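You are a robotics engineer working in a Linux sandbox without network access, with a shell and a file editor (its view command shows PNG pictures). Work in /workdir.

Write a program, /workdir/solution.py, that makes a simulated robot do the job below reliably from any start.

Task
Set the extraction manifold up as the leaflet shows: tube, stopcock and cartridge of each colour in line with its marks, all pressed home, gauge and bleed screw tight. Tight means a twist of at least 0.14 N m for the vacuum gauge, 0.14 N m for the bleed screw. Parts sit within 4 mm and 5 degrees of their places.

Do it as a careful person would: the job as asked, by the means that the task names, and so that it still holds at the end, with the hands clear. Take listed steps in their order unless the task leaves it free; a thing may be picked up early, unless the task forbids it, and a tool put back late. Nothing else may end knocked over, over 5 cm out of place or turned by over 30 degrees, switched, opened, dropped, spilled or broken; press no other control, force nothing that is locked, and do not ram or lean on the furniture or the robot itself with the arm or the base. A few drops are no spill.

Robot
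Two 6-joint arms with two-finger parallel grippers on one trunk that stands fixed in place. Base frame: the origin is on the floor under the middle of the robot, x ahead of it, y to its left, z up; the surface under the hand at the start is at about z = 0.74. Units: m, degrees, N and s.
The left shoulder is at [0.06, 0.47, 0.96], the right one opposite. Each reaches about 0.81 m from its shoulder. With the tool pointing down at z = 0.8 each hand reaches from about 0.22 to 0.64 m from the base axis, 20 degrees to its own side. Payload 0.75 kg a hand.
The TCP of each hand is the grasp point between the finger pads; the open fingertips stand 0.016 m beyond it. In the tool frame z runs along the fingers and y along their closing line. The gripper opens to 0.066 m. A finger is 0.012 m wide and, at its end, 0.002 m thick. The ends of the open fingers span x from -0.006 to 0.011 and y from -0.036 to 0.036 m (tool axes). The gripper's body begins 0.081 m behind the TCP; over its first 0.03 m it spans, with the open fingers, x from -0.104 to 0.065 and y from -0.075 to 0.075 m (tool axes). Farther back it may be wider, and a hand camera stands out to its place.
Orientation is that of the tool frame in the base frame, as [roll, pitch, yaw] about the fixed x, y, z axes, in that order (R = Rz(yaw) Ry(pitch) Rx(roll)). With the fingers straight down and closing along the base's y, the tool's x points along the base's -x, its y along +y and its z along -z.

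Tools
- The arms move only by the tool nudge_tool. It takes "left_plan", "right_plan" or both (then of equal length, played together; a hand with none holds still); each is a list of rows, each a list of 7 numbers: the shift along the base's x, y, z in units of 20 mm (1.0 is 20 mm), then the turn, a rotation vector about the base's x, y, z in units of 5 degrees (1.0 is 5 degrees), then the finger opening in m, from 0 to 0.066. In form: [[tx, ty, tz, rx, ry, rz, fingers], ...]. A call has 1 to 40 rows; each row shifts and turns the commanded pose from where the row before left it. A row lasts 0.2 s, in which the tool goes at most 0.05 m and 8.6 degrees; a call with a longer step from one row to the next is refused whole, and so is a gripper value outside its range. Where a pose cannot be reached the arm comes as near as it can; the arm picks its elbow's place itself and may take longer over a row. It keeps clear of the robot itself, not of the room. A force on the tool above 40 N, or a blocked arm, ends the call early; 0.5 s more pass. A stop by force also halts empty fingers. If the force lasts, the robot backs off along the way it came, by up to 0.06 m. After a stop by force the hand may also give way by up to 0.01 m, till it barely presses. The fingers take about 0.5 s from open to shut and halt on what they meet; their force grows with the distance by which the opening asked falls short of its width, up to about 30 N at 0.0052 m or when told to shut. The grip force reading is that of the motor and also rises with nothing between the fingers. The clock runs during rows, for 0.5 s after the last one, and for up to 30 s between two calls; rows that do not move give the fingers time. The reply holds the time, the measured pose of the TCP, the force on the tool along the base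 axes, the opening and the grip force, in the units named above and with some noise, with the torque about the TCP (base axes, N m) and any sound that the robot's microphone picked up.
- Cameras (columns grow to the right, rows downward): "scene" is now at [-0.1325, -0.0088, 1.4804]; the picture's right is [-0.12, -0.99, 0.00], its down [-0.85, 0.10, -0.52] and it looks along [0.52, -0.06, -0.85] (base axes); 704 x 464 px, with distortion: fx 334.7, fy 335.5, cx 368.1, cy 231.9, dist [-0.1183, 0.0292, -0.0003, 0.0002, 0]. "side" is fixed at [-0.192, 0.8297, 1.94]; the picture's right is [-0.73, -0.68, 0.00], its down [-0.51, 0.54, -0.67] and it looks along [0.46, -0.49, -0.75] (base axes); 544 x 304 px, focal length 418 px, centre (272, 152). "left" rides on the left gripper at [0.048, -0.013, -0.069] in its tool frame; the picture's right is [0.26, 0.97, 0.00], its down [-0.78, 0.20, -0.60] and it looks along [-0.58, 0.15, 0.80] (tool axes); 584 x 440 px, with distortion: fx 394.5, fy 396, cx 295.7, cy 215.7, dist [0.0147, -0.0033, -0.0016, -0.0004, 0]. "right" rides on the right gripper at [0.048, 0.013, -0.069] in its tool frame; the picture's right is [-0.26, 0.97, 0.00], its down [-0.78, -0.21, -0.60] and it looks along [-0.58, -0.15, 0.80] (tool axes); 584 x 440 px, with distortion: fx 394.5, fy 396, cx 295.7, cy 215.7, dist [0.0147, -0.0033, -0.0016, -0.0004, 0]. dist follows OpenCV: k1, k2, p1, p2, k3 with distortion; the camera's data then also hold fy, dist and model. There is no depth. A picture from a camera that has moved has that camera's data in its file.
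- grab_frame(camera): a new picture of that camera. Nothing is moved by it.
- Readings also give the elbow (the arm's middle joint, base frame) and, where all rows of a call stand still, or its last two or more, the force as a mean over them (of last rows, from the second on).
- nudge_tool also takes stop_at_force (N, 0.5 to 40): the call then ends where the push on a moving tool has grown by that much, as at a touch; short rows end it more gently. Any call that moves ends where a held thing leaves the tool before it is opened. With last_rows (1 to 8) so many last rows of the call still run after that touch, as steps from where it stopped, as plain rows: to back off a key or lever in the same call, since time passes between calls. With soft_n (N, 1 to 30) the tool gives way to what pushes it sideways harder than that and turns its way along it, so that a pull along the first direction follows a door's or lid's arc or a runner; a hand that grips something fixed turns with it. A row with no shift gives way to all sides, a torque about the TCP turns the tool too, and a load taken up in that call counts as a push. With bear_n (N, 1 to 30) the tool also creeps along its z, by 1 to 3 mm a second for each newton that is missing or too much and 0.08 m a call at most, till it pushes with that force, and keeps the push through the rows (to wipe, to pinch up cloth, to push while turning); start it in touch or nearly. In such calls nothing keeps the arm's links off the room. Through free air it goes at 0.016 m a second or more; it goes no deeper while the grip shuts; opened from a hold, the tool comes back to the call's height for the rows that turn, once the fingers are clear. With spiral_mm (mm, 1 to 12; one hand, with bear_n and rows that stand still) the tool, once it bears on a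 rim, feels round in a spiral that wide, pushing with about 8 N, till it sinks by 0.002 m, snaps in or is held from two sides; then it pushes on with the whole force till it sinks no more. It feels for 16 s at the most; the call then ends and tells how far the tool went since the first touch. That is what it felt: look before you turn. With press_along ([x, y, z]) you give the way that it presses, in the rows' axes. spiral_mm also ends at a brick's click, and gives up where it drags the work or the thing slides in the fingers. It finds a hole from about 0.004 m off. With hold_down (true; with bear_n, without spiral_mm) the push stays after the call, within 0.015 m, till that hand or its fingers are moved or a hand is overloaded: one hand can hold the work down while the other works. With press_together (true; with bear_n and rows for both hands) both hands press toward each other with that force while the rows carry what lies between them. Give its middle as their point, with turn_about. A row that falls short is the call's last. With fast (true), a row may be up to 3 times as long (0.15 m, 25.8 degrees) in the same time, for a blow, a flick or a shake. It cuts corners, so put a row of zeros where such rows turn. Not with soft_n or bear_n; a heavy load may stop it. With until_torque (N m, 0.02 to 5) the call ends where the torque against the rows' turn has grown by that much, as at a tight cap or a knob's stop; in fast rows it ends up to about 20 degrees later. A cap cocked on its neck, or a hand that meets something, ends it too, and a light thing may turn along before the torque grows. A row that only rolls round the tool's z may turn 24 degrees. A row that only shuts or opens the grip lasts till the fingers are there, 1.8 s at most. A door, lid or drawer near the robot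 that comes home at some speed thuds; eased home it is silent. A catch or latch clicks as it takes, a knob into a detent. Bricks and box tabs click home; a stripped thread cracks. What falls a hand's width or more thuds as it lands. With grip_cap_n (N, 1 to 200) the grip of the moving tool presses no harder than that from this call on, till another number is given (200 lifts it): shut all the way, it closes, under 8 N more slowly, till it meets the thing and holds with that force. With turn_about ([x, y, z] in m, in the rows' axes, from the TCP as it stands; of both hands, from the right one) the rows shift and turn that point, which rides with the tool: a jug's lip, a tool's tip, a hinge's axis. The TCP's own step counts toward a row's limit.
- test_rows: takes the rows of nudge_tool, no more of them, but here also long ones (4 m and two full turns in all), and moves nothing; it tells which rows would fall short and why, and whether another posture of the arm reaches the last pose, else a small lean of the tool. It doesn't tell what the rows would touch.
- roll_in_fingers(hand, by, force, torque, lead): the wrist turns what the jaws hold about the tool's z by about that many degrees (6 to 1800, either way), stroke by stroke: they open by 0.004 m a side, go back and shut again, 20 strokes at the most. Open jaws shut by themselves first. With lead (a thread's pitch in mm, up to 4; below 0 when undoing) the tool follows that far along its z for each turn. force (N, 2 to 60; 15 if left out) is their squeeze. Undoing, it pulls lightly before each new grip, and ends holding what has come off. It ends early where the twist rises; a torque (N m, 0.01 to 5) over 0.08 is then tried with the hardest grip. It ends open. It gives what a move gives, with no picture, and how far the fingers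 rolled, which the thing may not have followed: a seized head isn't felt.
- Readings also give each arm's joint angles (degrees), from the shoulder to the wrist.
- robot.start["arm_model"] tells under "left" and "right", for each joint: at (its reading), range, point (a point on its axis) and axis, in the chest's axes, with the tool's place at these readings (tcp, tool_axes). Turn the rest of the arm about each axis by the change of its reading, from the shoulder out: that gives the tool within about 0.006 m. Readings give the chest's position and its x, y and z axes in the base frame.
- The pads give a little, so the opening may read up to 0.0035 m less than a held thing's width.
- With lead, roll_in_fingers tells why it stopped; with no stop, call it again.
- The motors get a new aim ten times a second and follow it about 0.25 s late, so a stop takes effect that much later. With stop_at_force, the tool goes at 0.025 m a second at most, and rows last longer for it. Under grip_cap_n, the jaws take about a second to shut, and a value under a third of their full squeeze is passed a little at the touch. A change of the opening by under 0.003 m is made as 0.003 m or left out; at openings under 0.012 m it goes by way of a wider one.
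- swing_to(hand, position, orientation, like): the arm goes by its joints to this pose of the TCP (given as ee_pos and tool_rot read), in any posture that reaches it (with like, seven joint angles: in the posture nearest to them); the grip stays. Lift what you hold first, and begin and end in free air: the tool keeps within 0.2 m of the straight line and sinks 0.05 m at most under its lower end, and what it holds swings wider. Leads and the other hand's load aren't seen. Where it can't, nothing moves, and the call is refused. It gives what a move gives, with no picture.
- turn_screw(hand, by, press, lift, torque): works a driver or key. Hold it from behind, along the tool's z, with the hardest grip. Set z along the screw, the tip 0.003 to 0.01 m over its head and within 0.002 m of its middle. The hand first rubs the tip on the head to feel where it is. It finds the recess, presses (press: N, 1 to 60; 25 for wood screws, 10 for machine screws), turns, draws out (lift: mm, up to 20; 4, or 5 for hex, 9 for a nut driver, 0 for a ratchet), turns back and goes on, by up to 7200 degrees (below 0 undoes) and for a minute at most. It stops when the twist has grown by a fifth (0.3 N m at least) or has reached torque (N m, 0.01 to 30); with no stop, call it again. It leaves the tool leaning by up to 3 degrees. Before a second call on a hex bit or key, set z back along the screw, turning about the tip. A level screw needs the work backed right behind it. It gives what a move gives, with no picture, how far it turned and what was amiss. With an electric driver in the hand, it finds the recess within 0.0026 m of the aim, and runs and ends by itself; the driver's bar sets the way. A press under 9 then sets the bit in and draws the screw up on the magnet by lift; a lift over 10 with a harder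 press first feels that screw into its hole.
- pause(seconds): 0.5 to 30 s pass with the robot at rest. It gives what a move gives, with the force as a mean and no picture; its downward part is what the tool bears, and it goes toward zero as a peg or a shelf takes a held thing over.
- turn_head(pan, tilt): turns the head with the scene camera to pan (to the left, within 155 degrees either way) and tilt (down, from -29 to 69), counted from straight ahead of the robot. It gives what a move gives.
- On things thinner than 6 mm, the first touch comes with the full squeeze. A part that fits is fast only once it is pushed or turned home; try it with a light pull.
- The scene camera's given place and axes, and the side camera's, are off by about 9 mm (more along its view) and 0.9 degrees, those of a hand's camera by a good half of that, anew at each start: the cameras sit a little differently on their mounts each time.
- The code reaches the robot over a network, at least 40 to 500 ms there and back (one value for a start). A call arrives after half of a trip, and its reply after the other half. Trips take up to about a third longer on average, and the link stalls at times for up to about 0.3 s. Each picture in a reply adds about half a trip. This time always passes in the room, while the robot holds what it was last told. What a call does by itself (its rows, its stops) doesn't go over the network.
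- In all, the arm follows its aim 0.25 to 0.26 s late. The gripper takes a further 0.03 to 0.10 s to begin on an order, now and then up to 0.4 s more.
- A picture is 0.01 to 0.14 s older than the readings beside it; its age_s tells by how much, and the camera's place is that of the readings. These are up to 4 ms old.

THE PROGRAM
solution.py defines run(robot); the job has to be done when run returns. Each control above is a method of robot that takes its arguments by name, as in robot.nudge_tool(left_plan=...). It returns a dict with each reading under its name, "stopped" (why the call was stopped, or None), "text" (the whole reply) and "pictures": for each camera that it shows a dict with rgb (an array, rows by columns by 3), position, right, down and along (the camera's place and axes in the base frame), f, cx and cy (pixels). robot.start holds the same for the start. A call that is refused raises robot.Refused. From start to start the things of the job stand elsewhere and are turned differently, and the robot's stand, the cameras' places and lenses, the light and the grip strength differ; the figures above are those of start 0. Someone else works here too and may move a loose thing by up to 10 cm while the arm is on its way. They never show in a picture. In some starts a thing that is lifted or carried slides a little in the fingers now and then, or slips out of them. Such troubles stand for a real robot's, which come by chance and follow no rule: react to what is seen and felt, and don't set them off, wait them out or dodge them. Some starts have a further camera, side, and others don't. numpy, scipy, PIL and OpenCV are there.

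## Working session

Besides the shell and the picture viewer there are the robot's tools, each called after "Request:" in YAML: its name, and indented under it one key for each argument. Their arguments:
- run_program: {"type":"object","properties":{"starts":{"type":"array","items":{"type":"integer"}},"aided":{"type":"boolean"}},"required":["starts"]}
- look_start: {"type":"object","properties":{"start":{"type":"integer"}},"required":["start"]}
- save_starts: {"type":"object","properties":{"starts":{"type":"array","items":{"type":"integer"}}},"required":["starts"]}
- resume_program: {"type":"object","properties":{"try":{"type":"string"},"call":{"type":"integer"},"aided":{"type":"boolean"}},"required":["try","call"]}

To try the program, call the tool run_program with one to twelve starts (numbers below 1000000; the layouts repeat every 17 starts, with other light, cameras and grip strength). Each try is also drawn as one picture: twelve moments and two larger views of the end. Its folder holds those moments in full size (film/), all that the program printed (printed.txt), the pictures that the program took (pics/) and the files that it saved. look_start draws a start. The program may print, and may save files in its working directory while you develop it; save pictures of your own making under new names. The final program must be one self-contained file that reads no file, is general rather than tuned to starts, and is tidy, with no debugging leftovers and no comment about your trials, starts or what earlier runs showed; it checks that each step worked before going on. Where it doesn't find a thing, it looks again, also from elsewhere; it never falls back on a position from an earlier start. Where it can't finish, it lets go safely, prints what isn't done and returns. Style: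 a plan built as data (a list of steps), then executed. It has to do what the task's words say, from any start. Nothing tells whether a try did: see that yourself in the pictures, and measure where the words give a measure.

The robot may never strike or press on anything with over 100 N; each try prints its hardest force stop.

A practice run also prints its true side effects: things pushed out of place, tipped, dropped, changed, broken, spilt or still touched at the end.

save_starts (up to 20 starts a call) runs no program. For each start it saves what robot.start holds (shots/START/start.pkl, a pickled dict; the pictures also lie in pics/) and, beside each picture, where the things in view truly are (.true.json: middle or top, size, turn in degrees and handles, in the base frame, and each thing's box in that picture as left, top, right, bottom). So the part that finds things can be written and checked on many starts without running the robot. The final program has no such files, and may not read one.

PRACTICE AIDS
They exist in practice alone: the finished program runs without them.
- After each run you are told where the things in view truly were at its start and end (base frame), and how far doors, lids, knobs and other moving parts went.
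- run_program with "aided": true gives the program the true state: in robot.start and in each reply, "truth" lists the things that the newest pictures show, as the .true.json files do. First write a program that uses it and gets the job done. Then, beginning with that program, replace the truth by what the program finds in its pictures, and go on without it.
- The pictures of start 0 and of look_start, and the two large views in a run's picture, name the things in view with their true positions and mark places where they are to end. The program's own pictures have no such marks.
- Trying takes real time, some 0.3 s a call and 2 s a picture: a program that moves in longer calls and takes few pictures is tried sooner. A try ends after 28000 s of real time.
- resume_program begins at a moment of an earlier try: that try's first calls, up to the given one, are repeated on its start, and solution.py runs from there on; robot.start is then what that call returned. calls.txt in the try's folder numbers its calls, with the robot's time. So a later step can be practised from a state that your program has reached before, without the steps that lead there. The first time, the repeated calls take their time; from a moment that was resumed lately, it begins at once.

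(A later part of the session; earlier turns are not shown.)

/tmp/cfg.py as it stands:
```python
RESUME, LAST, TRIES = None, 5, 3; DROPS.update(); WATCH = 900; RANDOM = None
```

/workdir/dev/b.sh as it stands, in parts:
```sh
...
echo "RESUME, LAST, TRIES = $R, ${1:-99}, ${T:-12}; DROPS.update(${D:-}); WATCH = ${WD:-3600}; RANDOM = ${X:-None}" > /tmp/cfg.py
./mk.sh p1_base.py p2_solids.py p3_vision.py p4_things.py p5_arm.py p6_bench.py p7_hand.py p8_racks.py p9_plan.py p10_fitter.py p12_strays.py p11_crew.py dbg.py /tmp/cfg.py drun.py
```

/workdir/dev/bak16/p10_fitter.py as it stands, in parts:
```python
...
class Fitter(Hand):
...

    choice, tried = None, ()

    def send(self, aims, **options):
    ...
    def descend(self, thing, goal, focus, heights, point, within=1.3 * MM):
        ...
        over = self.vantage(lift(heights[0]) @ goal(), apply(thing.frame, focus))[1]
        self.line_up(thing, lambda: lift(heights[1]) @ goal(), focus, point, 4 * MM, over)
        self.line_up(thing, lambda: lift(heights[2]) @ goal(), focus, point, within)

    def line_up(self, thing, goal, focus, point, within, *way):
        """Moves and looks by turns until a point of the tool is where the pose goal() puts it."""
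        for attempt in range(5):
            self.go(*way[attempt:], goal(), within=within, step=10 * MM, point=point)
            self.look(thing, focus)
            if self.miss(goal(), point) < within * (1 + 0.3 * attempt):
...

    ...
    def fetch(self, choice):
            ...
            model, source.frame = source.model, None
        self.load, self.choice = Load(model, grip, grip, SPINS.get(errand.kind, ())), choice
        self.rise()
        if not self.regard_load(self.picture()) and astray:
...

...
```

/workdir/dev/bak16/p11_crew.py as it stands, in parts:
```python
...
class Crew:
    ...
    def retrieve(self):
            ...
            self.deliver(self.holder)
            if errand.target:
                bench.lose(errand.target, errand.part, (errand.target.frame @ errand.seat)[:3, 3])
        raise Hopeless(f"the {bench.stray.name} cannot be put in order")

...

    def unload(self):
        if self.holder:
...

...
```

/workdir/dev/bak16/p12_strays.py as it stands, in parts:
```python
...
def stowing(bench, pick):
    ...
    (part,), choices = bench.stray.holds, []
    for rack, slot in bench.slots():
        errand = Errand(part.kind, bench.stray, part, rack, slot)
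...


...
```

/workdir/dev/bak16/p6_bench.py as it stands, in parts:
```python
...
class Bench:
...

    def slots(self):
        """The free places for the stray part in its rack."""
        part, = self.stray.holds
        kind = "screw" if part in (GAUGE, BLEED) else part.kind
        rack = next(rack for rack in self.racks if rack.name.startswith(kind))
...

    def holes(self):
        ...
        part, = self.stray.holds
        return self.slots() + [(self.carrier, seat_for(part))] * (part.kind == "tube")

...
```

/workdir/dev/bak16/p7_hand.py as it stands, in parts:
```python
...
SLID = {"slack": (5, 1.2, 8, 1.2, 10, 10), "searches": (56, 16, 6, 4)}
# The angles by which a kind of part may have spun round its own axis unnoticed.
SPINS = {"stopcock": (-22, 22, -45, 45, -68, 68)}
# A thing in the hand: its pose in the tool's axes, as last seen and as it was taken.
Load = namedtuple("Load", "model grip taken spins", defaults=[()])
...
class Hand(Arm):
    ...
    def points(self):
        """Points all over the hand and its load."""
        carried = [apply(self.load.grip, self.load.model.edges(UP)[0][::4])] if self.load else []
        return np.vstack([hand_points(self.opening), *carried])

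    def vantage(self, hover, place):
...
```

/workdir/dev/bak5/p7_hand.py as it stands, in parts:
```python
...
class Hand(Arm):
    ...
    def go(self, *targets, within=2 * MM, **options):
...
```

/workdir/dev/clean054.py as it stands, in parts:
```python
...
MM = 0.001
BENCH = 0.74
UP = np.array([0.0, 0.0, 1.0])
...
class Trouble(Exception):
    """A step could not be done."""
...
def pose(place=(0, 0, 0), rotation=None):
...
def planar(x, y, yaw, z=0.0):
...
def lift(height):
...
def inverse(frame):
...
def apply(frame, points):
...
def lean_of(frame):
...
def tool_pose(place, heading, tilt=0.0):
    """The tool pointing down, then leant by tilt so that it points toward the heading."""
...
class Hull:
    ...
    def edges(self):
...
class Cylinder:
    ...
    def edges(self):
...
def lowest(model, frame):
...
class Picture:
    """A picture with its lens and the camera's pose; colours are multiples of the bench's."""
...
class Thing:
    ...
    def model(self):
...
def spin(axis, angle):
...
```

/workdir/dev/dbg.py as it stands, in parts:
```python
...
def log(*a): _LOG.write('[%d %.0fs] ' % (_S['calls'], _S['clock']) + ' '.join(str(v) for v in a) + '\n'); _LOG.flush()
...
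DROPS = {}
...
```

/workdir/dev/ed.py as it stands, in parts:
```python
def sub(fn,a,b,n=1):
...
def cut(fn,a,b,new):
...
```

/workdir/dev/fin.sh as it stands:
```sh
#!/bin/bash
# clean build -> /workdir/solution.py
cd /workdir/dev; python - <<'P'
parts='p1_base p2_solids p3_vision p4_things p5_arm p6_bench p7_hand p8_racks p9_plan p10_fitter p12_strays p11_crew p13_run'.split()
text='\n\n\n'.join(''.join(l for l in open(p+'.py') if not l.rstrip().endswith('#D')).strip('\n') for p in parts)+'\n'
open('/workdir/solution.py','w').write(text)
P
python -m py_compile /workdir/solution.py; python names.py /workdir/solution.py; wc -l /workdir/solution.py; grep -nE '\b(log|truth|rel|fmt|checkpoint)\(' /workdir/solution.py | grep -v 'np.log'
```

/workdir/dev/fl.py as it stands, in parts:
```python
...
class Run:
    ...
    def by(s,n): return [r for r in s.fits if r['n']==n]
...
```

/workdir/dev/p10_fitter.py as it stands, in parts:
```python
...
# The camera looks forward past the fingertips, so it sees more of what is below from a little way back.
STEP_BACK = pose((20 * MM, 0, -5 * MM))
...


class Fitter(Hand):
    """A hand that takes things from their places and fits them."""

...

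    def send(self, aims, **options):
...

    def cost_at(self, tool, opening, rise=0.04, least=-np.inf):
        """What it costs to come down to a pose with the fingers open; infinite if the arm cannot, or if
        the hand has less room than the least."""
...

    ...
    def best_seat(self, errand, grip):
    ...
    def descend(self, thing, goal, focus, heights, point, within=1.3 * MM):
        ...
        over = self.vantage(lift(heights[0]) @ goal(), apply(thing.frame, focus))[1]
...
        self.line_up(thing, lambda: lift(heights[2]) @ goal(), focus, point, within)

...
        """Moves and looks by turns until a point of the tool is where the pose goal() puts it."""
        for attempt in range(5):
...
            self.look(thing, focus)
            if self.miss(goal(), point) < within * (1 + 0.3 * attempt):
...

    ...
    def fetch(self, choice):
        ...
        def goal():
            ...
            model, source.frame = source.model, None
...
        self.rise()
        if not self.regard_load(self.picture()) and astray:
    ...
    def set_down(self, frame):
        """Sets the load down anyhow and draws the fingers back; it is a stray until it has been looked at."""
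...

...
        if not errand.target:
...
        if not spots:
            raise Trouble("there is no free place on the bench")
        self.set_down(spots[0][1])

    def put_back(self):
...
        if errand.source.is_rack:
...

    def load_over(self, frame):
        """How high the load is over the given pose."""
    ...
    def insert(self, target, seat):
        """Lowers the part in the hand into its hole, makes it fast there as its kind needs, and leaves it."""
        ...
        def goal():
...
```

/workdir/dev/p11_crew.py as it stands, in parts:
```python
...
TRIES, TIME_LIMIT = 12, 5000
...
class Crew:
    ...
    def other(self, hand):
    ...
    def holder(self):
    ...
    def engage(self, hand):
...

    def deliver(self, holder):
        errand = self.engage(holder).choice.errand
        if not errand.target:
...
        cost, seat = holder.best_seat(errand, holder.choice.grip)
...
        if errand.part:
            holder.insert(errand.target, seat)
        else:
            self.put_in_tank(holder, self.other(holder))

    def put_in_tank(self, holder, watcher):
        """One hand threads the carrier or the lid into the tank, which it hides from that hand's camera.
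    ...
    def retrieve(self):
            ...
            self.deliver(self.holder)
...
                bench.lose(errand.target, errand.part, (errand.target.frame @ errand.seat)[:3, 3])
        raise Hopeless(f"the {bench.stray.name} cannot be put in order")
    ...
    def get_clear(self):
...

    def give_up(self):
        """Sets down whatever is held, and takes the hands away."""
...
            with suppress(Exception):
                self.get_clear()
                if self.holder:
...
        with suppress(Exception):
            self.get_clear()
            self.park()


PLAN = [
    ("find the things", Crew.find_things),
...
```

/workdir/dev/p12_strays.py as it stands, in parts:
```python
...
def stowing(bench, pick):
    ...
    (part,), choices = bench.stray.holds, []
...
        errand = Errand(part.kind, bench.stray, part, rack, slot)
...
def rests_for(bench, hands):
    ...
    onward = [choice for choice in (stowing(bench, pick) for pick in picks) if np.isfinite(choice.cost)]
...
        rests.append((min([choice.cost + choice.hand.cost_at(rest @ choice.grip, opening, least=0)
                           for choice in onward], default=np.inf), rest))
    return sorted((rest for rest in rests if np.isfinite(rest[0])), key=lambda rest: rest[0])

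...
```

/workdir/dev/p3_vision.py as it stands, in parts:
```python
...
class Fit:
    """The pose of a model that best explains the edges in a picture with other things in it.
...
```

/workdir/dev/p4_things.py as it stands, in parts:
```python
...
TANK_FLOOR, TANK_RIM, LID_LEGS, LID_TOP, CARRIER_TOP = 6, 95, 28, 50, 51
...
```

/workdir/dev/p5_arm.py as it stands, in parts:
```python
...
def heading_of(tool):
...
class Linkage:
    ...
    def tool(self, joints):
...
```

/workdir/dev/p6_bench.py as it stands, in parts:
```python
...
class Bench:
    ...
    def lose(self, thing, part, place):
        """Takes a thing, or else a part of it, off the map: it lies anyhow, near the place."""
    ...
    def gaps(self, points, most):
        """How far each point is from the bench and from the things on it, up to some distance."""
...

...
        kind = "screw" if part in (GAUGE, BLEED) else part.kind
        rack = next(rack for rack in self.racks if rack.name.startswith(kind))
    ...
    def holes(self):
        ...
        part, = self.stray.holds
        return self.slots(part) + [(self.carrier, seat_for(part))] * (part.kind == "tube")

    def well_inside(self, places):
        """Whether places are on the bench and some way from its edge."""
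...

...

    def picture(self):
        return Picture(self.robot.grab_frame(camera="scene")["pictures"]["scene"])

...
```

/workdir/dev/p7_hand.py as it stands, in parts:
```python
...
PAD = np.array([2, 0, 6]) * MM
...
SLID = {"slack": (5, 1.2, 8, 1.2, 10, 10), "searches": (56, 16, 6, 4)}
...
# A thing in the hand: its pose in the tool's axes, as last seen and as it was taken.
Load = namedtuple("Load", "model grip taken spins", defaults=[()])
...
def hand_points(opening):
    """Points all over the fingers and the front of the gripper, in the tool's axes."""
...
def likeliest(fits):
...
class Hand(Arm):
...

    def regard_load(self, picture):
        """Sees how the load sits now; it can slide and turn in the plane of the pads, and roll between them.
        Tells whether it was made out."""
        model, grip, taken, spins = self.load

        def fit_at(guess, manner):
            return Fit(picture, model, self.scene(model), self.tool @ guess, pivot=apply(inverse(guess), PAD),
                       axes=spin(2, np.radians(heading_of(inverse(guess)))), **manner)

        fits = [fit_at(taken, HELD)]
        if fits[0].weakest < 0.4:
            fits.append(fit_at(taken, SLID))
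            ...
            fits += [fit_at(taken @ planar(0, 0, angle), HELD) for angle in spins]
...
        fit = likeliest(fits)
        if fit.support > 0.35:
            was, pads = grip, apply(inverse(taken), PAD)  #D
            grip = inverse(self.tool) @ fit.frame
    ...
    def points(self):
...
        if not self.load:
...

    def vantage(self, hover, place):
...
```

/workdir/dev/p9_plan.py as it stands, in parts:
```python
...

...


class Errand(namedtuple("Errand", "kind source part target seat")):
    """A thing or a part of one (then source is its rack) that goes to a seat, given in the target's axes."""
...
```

```bash
cd /workdir/dev; mkdir -p bak16; cp p*.py bak16/; cat > /tmp/e.py <<'EOF'
from ed import *
# the whole load counts for clearance
sub('p7_hand.py', '''        """Points all over the hand and its load."""
        carried = [apply(self.load.grip, self.load.model.edges(UP)[0][::4])] if self.load else []
        return np.vstack([hand_points(self.opening), *carried])
''', '''        """Points all over the hand and its load, which may hang a little lower than it should."""
        if not self.load:
            return hand_points(self.opening)
        carried = np.vstack([self.load.model.edges(UP)[0][::4], self.load.model.corners - UP * 4 * MM])
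        return np.vstack([hand_points(self.opening), apply(self.load.grip, carried)])
''')
sub('p10_fitter.py', '''        self.line_up(thing, lambda: lift(heights[1]) @ goal(), focus, point, 4 * MM, over)
''', '''        level = lift(max((over - self.tool)[2, 3], 0)) @ self.tool
        self.line_up(thing, lambda: lift(heights[1]) @ goal(), focus, point, 4 * MM, (level, over))
''')
sub('p10_fitter.py', '''    def line_up(self, thing, goal, focus, point, within, *way):
''', '''    def line_up(self, thing, goal, focus, point, within, way=()):
''')
sub('p10_fitter.py', '''            self.go(*way[attempt:], goal(), within=within, step=10 * MM, point=point)
''', '''            self.go(*(() if attempt else way), goal(), within=within, step=10 * MM, point=point)
''')
# pivots
sub('p7_hand.py', '''# The angles by which a kind of part may have spun round its own axis unnoticed.
SPINS = {"stopcock": (-22, 22, -45, 45, -68, 68)}
''', '''# The angles by which a kind of part may have spun round its own axis unnoticed, and any load between the pads.
SPINS, SWINGS = {"stopcock": (-22, 22, -45, 45, -68, 68)}, (-20, 20, -40, 40)
''')
sub('p7_hand.py', '''        fit = likeliest(fits)
        if fit.support > 0.35:
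''', '''        if max(fit.weakest for fit in fits) < 0.33:
            swung = [fit_at(pose(PAD, spin(1, np.radians(angle))) @ pose(-PAD) @ taken, SLID) for angle in SWINGS]
            fits += [fit for fit in swung if fit.weakest > 0.45]
        fit = likeliest(fits)
        if fit.support > 0.35:
''')
sub('p10_fitter.py', '''STEP_BACK = pose((20 * MM, 0, -5 * MM))
''', '''STEP_BACK = pose((20 * MM, 0, -5 * MM))
# A load is put back and taken anew once it has swung by so many degrees in the fingers, or after so many attempts
# to fit it; a part that will not go back into its rack either is laid on the bench.
SWUNG, FITTING_ATTEMPTS, STOWING_ATTEMPTS = 15, 3, 2
''')
sub('p10_fitter.py', '''    choice, tried = None, ()
''', '''    choice, tried, attempts = None, (), 0
''')
sub('p10_fitter.py', '''    def cost_at(self, tool, opening, rise=0.04, least=-np.inf):
''', '''    def regard_load(self, picture):
        seen, errand = super().regard_load(picture), self.choice.errand
        if errand.target and lean_of(self.choice.grip @ self.load.grip) > SWUNG:
            self.choice = self.choice._replace(grip=inverse(self.load.grip))
            if not errand.target.is_rack:
                self.attempts = FITTING_ATTEMPTS
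            raise Trouble(f"the {errand.name} has swung in the fingers")
        return seen

    def cost_at(self, tool, opening, rise=0.04, least=-np.inf):
''')
sub('p10_fitter.py', '''        self.load, self.choice = Load(model, grip, grip, SPINS.get(errand.kind, ())), choice
''', '''        self.load, self.choice, self.attempts = Load(model, grip, grip, SPINS.get(errand.kind, ())), choice, 0
''')
cut('p10_fitter.py', '    def put_back(self):', '    def load_over(self, frame):', '''    def lay_down(self):
        """Sets the load down where it was meant to lie, or else on a free part of the bench."""
        errand, grip = self.choice.errand, inverse(self.load.grip)
        if not errand.target:
            return self.set_down(errand.seat)
        spots = lying_spots(self.bench, self) if errand.part else free_spots(self.bench, self, grip)
        if not spots:
            raise Trouble("there is no free place on the bench")
        self.set_down(spots[0][1])

    def put_back(self):
        """Gets rid of the load: a part goes back into its rack if it can, and anything else onto the bench."""
        errand, grip = self.choice.errand, inverse(self.load.grip)
        if errand.source.is_rack:
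            self.attempts = self.attempts + 1 if errand.target.is_rack else 1
            returns = [errand._replace(target=rack, seat=slot) for rack, slot in self.bench.slots(errand.part)]
            cost, seat, errand = min(((*self.best_seat(back, grip), back) for back in returns), key=lambda way: way[0])
            self.choice = self.choice._replace(errand=errand, grip=grip)
            if np.isfinite(cost) and self.attempts <= STOWING_ATTEMPTS:
                return self.insert(errand.target, seat)
        self.lay_down()

''')
sub('p6_bench.py', '''    def slots(self):
        """The free places for the stray part in its rack."""
        part, = self.stray.holds
''', '''    def slots(self, part):
        """The free places for a part in its rack."""
''')
sub('p6_bench.py', "return self.slots() + ", "return self.slots(part) + ")
sub('p12_strays.py', "for rack, slot in bench.slots():", "for rack, slot in bench.slots(part):")
sub('p6_bench.py', '''    def picture(self):
        return Picture(self.robot''', '''    def open_places(self):
        """Places on the bench with room all round for a small part and a hand."""
        for place in product(np.arange(0.26, 0.6, 0.05), np.arange(-0.6, 0.61, 0.06), [BENCH]):
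            ring = apply(pose(place), list(product((-0.05, 0, 0.05), (-0.05, 0, 0.05), [0.025])))
            if self.well_inside(ring).all() and self.gaps(ring, 0.02).min() > 0.015:
                yield np.array(place)

    def picture(self):
        return Picture(self.robot''')
cut('p12_strays.py', '    for place in product(np.arange(0.26, 0.6, 0.05)', '    return sorted((rest for rest in rests', '''    for (x, y, _), yaw in product(bench.open_places(), range(0, 360, 30)):
        rest = planar(x, y, yaw, BENCH + 0.02) @ lying
        rests.append((min([choice.cost + choice.hand.cost_at(rest @ choice.grip, opening, least=0)
                           for choice in onward], default=np.inf), rest))
''')
sub('p9_plan.py', '''class Errand(namedtuple(''', '''def lying_spots(bench, hand):
    """Rated poses in which a hand can lay the small part that it holds on the bench, as flat as may be; the best first."""
    (model, grip, *_), spots = hand.load, []
    for place, tilt in product(bench.open_places(), (-45, -30, 0, 30, 45)):
        rest = tool_pose((0, 0, 0), hand.bearing(place), tilt) @ grip
        x, y, _ = place - apply(rest, model.corners.mean(0))
        rest = pose((x, y, BENCH - lowest(model, rest))) @ rest
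        cost = hand.cost_at(rest @ inverse(grip), hand.width + 10 * MM, least=-3 * MM)
        spots.append((cost + abs(rest[2, 2]) + abs(hand.distance(rest) - 0.45), rest))
    return sorted((spot for spot in spots if np.isfinite(spot[0])), key=lambda spot: spot[0])


class Errand(namedtuple(''')
cut('p11_crew.py', '    def deliver(self, holder):', '    def put_in_tank(', '''    def deliver(self, holder):
        errand = self.engage(holder).choice.errand
        if not errand.target:
            return holder.lay_down()
        cost, seat = holder.best_seat(errand, holder.choice.grip)
        if not np.isfinite(cost) or holder.attempts >= FITTING_ATTEMPTS:
            return holder.put_back()
        holder.attempts += 1
        if errand.part:
            holder.insert(errand.target, seat)
        else:
            self.put_in_tank(holder, self.other(holder))

''')
sub('p11_crew.py', '''            if errand.target:
                bench.lose(errand.target''', '''            if not bench.stray or errand.target and errand.part in errand.target.holds:
                bench.lose(errand.target''')
cut('p11_crew.py', '    def unload(self):', 'PLAN = [', '''    def give_up(self):
        """Sets down whatever is held, and takes the hands away."""
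        for way in (Fitter.put_back, Fitter.lay_down, Fitter.lay_down):
            with suppress(Exception):
                self.get_clear()
                if self.holder:
                    way(self.holder)
        with suppress(Exception):
            self.get_clear()
            self.park()


''')
EOF
cat ed.py; PYTHONPATH=.:$PYTHONPATH python /tmp/e.py; ./fin.sh; grep -n "put_back\|lay_down\|set_down" p*.py; sed -n '/def retrieve/,/def find_again/p' p11_crew.py
```

```text
def sub(fn,a,b,n=1):
    s=open('/workdir/dev/'+fn).read(); assert a in s,(fn,a); open('/workdir/dev/'+fn,'w').write(s.replace(a,b) if n==0 else s.replace(a,b,n))
def cut(fn,a,b,new):
    s=open('/workdir/dev/'+fn).read(); i=s.index(a); j=s.index(b,i) if b else len(s); open('/workdir/dev/'+fn,'w').write(s[:i]+new+s[j:])
2847 /workdir/solution.py
p10_fitter.py:156:            self.put_back()
p10_fitter.py:170:    def set_down(self, frame):
p10_fitter.py:181:    def lay_down(self):
p10_fitter.py:185:            return self.set_down(errand.seat)
p10_fitter.py:189:        self.set_down(spots[0][1])
p10_fitter.py:191:    def put_back(self):
p10_fitter.py:201:        self.lay_down()
p11_crew.py:102:        choice.hand.put_back()
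p11_crew.py:134:            return holder.lay_down()
p11_crew.py:137:            return holder.put_back()
p11_crew.py:261:            self.holder.put_back()
p11_crew.py:279:        for way in (Fitter.put_back, Fitter.lay_down, Fitter.lay_down):
    def retrieve(self):
        """Finds the stray, if there is one. A small part is brought back to its rack, the carrier stood up."""
        bench = self.bench
        for _ in range(6):
            if bench.stray and not self.holder:
                bench.take_in(self.search())
            if not bench.stray:
                return
            checkpoint(self)  #D
            if not self.holder:
                choice = (rescue if bench.stray.holds else righting)(bench, self.hands)
                log('RESCUE', choice.hand.side, 'cost %.2f' % choice.cost, 'to', choice.errand.target and choice.errand.target.name, fmt(choice.seat), 'grip', fmt(choice.grip), 'tool', fmt(bench.stray.frame @ choice.grip), 'leans %.0f %.0f' % (180 - lean_of(bench.stray.frame @ choice.grip), 180 - lean_of(choice.grip)))  #D
                self.engage(choice.hand).fetch(choice)
            errand = self.holder.choice.errand
            self.deliver(self.holder)
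            if not bench.stray or errand.target and errand.part in errand.target.holds:
                bench.lose(errand.target, errand.part, (errand.target.frame @ errand.seat)[:3, 3])
        raise Hopeless(f"the {bench.stray.name} cannot be put in order")

    def find_again(self, thing):
```

```bash
cd /workdir/dev; cat > /tmp/e.py <<'EOF'
from ed import *
sub('p11_crew.py', "            if not bench.stray or errand.target and errand.part in errand.target.holds:", "            if errand.target and errand.part in errand.target.holds:")
sub('p10_fitter.py', '''            self.put_back()
            raise Trouble(f"the {errand.name} does not sit well''', '''            self.set_down(source.frame if errand.part else errand.seat)
            raise Trouble(f"the {errand.name} does not sit well''')
sub('p9_plan.py', '''def lying_spots(bench, hand):
    """Rated poses in which a hand can lay the small part that it holds on the bench, as flat as may be; the best first."""
    (model, grip, *_), spots = hand.load, []
''', '''def lying_spots(bench, hand, kind):
    """Rated poses on the bench, as flat as may be, in which a hand can leave the part that it holds; the best first."""
    (model, grip, *_), spots = hand.load, []
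''')
sub('p9_plan.py', "hand.width + 10 * MM, least=-3 * MM)", "opening_for(kind), least=-3 * MM)")
sub('p10_fitter.py', "lying_spots(self.bench, self) if", "lying_spots(self.bench, self, errand.kind) if")
EOF
PYTHONPATH=.:$PYTHONPATH python /tmp/e.py; ./fin.sh; awk 'length>120 {print NR": "$0}' /workdir/solution.py; cat fl.py
```

```text
2847 /workdir/solution.py
# loader for fits.pkl: L=Run('030_start0'); L.fits ; L.picture(rec)
from dv import *
import re
G={'__name__':'sol'}
load('p1_base.py','p2_solids.py','p3_vision.py','p4_things.py','p5_arm.py','p6_bench.py','p7_hand.py','p8_racks.py','p9_plan.py','p10_fitter.py','p11_crew.py','p12_strays.py',g=G)
G.update(log=lambda *a:None, fmt=lambda f:'', rel=lambda *a:None, truth=lambda *a:None, checkpoint=lambda c:None)
globals().update({k:v for k,v in G.items() if not k.startswith('__')})
class U(pickle.Unpickler):
    def persistent_load(self,p): return None if p=='robot' else G[p]
class Run:
    def __init__(s,n):
        s.d=rundir(n); s.fits=U(open(s.d+'/fits.pkl','rb')).load()
        s.files=sorted([f for f in glob.glob(s.d+'/pics/*.png') if '/000_' not in f],key=lambda f:int(re.search(r'(\d+)_[^/]*$',f).group(1)))
    def by(s,n): return [r for r in s.fits if r['n']==n]
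    def data(s,k):
        f=s.files[k]; d=json.load(open(f[:-4]+'.json')); d['rgb']=np.array(Image.open(f).convert('RGB')); return d
    def raw(s,n): return s.data(s.by(n)[0]['k'])['rgb'][::-1,::-1]
    def picture(s,r): return Picture(s.data(r['k']),r['frame'],r['bench'])
    def ck(s,c): return U(open(s.d+'/ck%d.pkl'%c,'rb')).load()[0]
def draw(pic,model,frame,box,sc=4,gamma=0.7):
    """raw crop (unflipped box x0,y0,x1,y1 in flipped coordinates) with all model edge points"""
    im=np.clip(pic.colours*pic.bench*(170/pic.bench.mean()),0,255); im=(255*(im/255)**gamma).astype('uint8')[::-1,::-1]
    x0,y0,x1,y1=box; im=np.ascontiguousarray(cv2.resize(im[y0:y1,x0:x1],None,fx=sc,fy=sc,interpolation=cv2.INTER_CUBIC))
    if model is not None:
        px=pic.size-1-pic.project(apply(frame,model.edges(apply(inverse(frame),pic.eye))[0]))
        for p in px: cv2.circle(im,tuple(int(v) for v in ((p-(x0,y0)+0.5)*sc-0.5)*16),22,(0,255,255),-1,cv2.LINE_AA,4)
    return im
def around(pic,model,frame,m=14):
    px=pic.size-1-pic.project(apply(frame,model.corners)); lo=np.maximum(px.min(0)-m,0).astype(int); hi=np.minimum(px.max(0)+m,pic.size).astype(int)
    return (*lo,*hi)
Cylinder.through=0
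```

```bash
cd /workdir/dev; cat > t103.py <<'EOF'
from fl import *
import collections
for d in sorted(glob.glob('/workdir/runs/053*')):
    L=Run(d.split('/')[-1]); seen=set(); n=low=0; out=[]
    for r in L.fits:
        if r['n']<0 or 'regard_load' not in r['who'] or r['n'] in seen: continue
        seen.add(r['n']); n+=1
        pic=L.picture(r); rs=[x for x in L.by(r['n']) if 'regard_load' in x['who']]
        fits=[Fit(pic,x['model'],x['others'],x['guess'],*x['a'],**x['kw']) for x in rs] if len(rs)>1 else None
        if not fits or max(f.weakest for f in fits)>=0.33: continue
        low+=1; tool=r['others'][0][1]; taken=inverse(tool)@r['guess']; sw=[]
        for a in SWINGS:
            g=pose(PAD,spin(1,np.radians(a)))@pose(-PAD)@taken
            f=Fit(pic,r['model'],r['others'],tool@g,pivot=apply(inverse(g),PAD),axes=spin(2,np.radians(heading_of(inverse(g)))),**SLID); sw.append(f)
        good=[f for f in sw if f.weakest>0.45]; best=likeliest(fits+good)
        if best in good: out.append((r['call'],len(r['model'].solids),round(lean_of(inverse(r['guess'])@best.frame)),round(best.support,2),round(fits[0].support,2)))
    print(d.split('/')[-1],n,low,out,flush=True)
EOF
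time python t103.py; cat >> dbg.py <<'EOF'
KNOCK = {}
_vant0 = Hand.vantage
def _vant(self, hover, place):
    view, over = _vant0(self, hover, place); e = self.load and self.choice.errand
    if e and e.name in KNOCK and not e.target.is_rack:
        h = (self.bench.tank.frame[2, 3] + TANK_RIM * MM - KNOCK[e.name] * MM) - (over @ self.load.grip)[2, 3]
        view, over = lift(h) @ view, lift(h) @ over
        if _sys._getframe(1).f_code.co_name == 'descend': log('KNOCK', KNOCK.pop(e.name))
    return view, over
Hand.vantage = _vant
FAIL = {}
_ins0 = Fitter.insert
def _ins(self, target, seat):
    key = self.choice.errand.name + ('/rack' if target.is_rack else '')
    if FAIL.get(key): FAIL[key] -= 1; raise Trouble('forced failure ' + key)
    return _ins0(self, target, seat)
Fitter.insert = _ins
EOF
cat > b.sh <<'EOF'
#!/bin/bash
# [D='{"red tube":[12]}'] [X='3,["tube","lid"]'] [K='{"red tube":5}'] [F='{"red tube":3,"red tube/rack":2}'] [T=tries] b.sh [last step] [run call] -> dev solution.py
cd /workdir/dev; R=None; [ -n "$2" ] && R="'$(ls -d /workdir/runs/$2*/ | tail -1)ck$3.pkl'"
echo "RESUME, LAST, TRIES = $R, ${1:-99}, ${T:-12}; DROPS.update(${D:-}); KNOCK.update(${K:-}); FAIL.update(${F:-}); WATCH = ${WD:-3600}; RANDOM = ${X:-None}" > /tmp/cfg.py
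./mk.sh p1_base.py p2_solids.py p3_vision.py p4_things.py p5_arm.py p6_bench.py p7_hand.py p8_racks.py p9_plan.py p10_fitter.py p12_strays.py p11_crew.py dbg.py /tmp/cfg.py drun.py
EOF
K='{"yellow tube":5,"blue tube":12,"red tube":20}' F='{"green tube":3,"green tube/rack":2}' T=20 WD=1500 ./b.sh 5
```

```text
053_start100 140 13 []
053_start101 120 14 []
053_start102 118 2 []
053_start103 3 0 []
053_start104 117 4 []
053_start105 128 5 []
053_start106 117 2 []
053_start107 117 5 []
053_start108 138 2 []
053_start109 121 6 []
053_start110 120 4 []
053_start111 139 12 []
real	1m3.978s
user	1m40.013s
sys	0m0.740s
```

Request:
run_program:
  starts: [122,114,119]
  aided: true

```text
start 122: the program ran to its end; ended at 1316 s after 670 calls; force stops 0; side effects: wj tube blue is still touched; picture: runs/056_start122/film.png
truly, at the start (base frame, m): manifold tank middle [0.423, 0.066, 0.787], turned 169.0 degrees; tube carrier middle [0.314, 0.318, 0.782], turned -91.0 degrees; manifold lid middle [0.345, -0.202, 0.765], turned 80.0 degrees; red collection tube middle [0.409, 0.211, 0.781], turned -92.0 degrees; yellow collection tube middle [0.414, 0.322, 0.781], turned -92.0 degrees; green collection tube middle [0.408, 0.174, 0.781], turned -92.0 degrees; blue collection tube middle [0.412, 0.285, 0.781], turned -92.0 degrees; purple collection tube middle [0.411, 0.248, 0.781], turned -92.0 degrees; red stopcock middle [0.473, -0.22, 0.766], turned -88.0 degrees; red cartridge middle [0.547, 0.323, 0.781], turned -102.0 degrees; yellow stopcock middle [0.475, -0.257, 0.766], turned -88.0 degrees; yellow cartridge middle [0.524, 0.214, 0.781], turned -102.0 degrees; green stopcock middle [0.471, -0.146, 0.766], turned -88.0 degrees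; green cartridge middle [0.539, 0.287, 0.781], turned -102.0 degrees; blue stopcock middle [0.476, -0.294, 0.766], turned -88.0 degrees; blue cartridge middle [0.555, 0.359, 0.781], turned -102.0 degrees
truly, at the end (base frame, m): manifold tank middle [0.422, 0.059, 0.787], turned -140.0 degrees; tube carrier middle [0.424, 0.059, 0.788], turned -140.0 degrees; manifold lid middle [0.586, -0.401, 0.765], turned 30.0 degrees; red collection tube middle [0.476, 0.102, 0.787], turned -56.0 degrees; yellow collection tube middle [0.436, 0.091, 0.826], turned -136.0 degrees; green collection tube middle [0.409, 0.173, 0.781], turned -92.0 degrees; blue collection tube middle [0.409, 0.325, 0.837], turned 164.0 degrees; purple collection tube middle [0.372, 0.014, 0.787], turned -93.0 degrees; red stopcock middle [0.473, -0.22, 0.766], turned -88.0 degrees; red cartridge middle [0.547, 0.323, 0.781], turned -102.0 degrees; yellow stopcock middle [0.475, -0.257, 0.766], turned -88.0 degrees; yellow cartridge middle [0.524, 0.214, 0.781], turned -102.0 degrees; green stopcock middle [0.471, -0.146, 0.766], turned -88.0 degrees; green cartridge middle [0.539, 0.287, 0.781], turned -102.0 degrees; blue stopcock middle [0.476, -0.294, 0.766], turned -88.0 degrees; blue cartridge middle [0.555, 0.359, 0.781], turned -102.0 degrees
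failed in put the tubes into the carrier the tube rack was not found

start 114: the program ran to its end; ended at 753 s after 375 calls; force stops 0; side effects: none; picture: runs/056_start114/film.png
truly, at the start (base frame, m): manifold tank middle [0.507, 0.029, 0.787], turned -110.0 degrees; tube carrier middle [0.331, 0.316, 0.782], turned -90.0 degrees; manifold lid middle [0.328, -0.173, 0.765], turned -103.0 degrees; red collection tube middle [0.455, 0.272, 0.781], turned -90.0 degrees; yellow collection tube middle [0.456, 0.383, 0.781], turned -90.0 degrees; green collection tube middle [0.455, 0.235, 0.781], turned -90.0 degrees; blue collection tube middle [0.456, 0.346, 0.781], turned -90.0 degrees; purple collection tube middle [0.456, 0.309, 0.781], turned -90.0 degrees; red stopcock middle [0.456, -0.232, 0.766], turned -89.0 degrees; red cartridge middle [0.518, 0.33, 0.781], turned -90.0 degrees; yellow stopcock middle [0.457, -0.269, 0.766], turned -89.0 degrees; yellow cartridge middle [0.517, 0.219, 0.781], turned -90.0 degrees; green stopcock middle [0.455, -0.158, 0.766], turned -89.0 degrees; green cartridge middle [0.518, 0.293, 0.781], turned -90.0 degrees; blue stopcock middle [0.458, -0.306, 0.766], turned -89.0 degrees; blue cartridge middle [0.518, 0.367, 0.781], turned -90.0 degrees
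truly, at the end (base frame, m): manifold tank middle [0.332, -0.002, 0.787], turned -90.0 degrees; tube carrier middle [0.332, -0.002, 0.788], turned -90.0 degrees; manifold lid middle [0.493, -0.461, 0.765], turned 165.0 degrees; red collection tube middle [0.333, 0.066, 0.788], turned -157.0 degrees; yellow collection tube middle [0.333, 0.032, 0.787], turned -161.0 degrees; green collection tube middle [0.332, -0.002, 0.787], turned 167.0 degrees; blue collection tube middle [0.332, -0.036, 0.787], turned -179.0 degrees; purple collection tube middle [0.333, -0.07, 0.787], turned 147.0 degrees; red stopcock middle [0.456, -0.232, 0.766], turned -89.0 degrees; red cartridge middle [0.518, 0.33, 0.781], turned -90.0 degrees; yellow stopcock middle [0.457, -0.269, 0.766], turned -89.0 degrees; yellow cartridge middle [0.517, 0.219, 0.781], turned -90.0 degrees; green stopcock middle [0.455, -0.158, 0.766], turned -89.0 degrees; green cartridge middle [0.518, 0.293, 0.781], turned -90.0 degrees; blue stopcock middle [0.458, -0.306, 0.766], turned -89.0 degrees; blue cartridge middle [0.518, 0.367, 0.781], turned -90.0 degrees

start 119: the program ran to its end; ended at 959 s after 500 calls; force stops 0; side effects: none; picture: runs/056_start119/film.png
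truly, at the start (base frame, m): manifold tank middle [0.427, -0.066, 0.787], turned -105.0 degrees; tube carrier middle [0.434, 0.249, 0.782], turned -80.0 degrees; manifold lid middle [0.406, -0.397, 0.765], turned -91.0 degrees; red collection tube middle [0.574, 0.169, 0.781], turned -76.0 degrees; yellow collection tube middle [0.547, 0.277, 0.781], turned -76.0 degrees; green collection tube middle [0.582, 0.133, 0.781], turned -76.0 degrees; blue collection tube middle [0.556, 0.241, 0.781], turned -76.0 degrees; purple collection tube middle [0.565, 0.205, 0.781], turned -76.0 degrees; red stopcock middle [0.56, -0.278, 0.766], turned -90.0 degrees; red cartridge middle [0.666, 0.256, 0.781], turned -86.0 degrees; yellow stopcock middle [0.56, -0.315, 0.766], turned -90.0 degrees; yellow cartridge middle [0.673, 0.146, 0.781], turned -86.0 degrees; green stopcock middle [0.56, -0.204, 0.766], turned -90.0 degrees; green cartridge middle [0.668, 0.219, 0.781], turned -86.0 degrees; blue stopcock middle [0.561, -0.352, 0.766], turned -90.0 degrees; blue cartridge middle [0.664, 0.293, 0.781], turned -86.0 degrees
truly, at the end (base frame, m): manifold tank middle [0.389, -0.016, 0.787], turned -84.0 degrees; tube carrier middle [0.39, -0.017, 0.788], turned -84.0 degrees; manifold lid middle [0.406, -0.397, 0.765], turned -91.0 degrees; red collection tube middle [0.384, 0.051, 0.787], turned 173.0 degrees; yellow collection tube middle [0.388, 0.017, 0.788], turned -148.0 degrees; green collection tube middle [0.391, -0.017, 0.788], turned -92.0 degrees; blue collection tube middle [0.394, -0.051, 0.787], turned -112.0 degrees; purple collection tube middle [0.397, -0.085, 0.787], turned -113.0 degrees; red stopcock middle [0.56, -0.278, 0.766], turned -90.0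 degrees; red cartridge middle [0.666, 0.256, 0.781], turned -86.0 degrees; yellow stopcock middle [0.56, -0.315, 0.766], turned -90.0 degrees; yellow cartridge middle [0.673, 0.146, 0.781], turned -86.0 degrees; green stopcock middle [0.56, -0.204, 0.766], turned -90.0 degrees; green cartridge middle [0.668, 0.219, 0.781], turned -86.0 degrees; blue stopcock middle [0.561, -0.352, 0.766], turned -90.0 degrees; blue cartridge middle [0.664, 0.293, 0.781], turned -86.0 degrees
```

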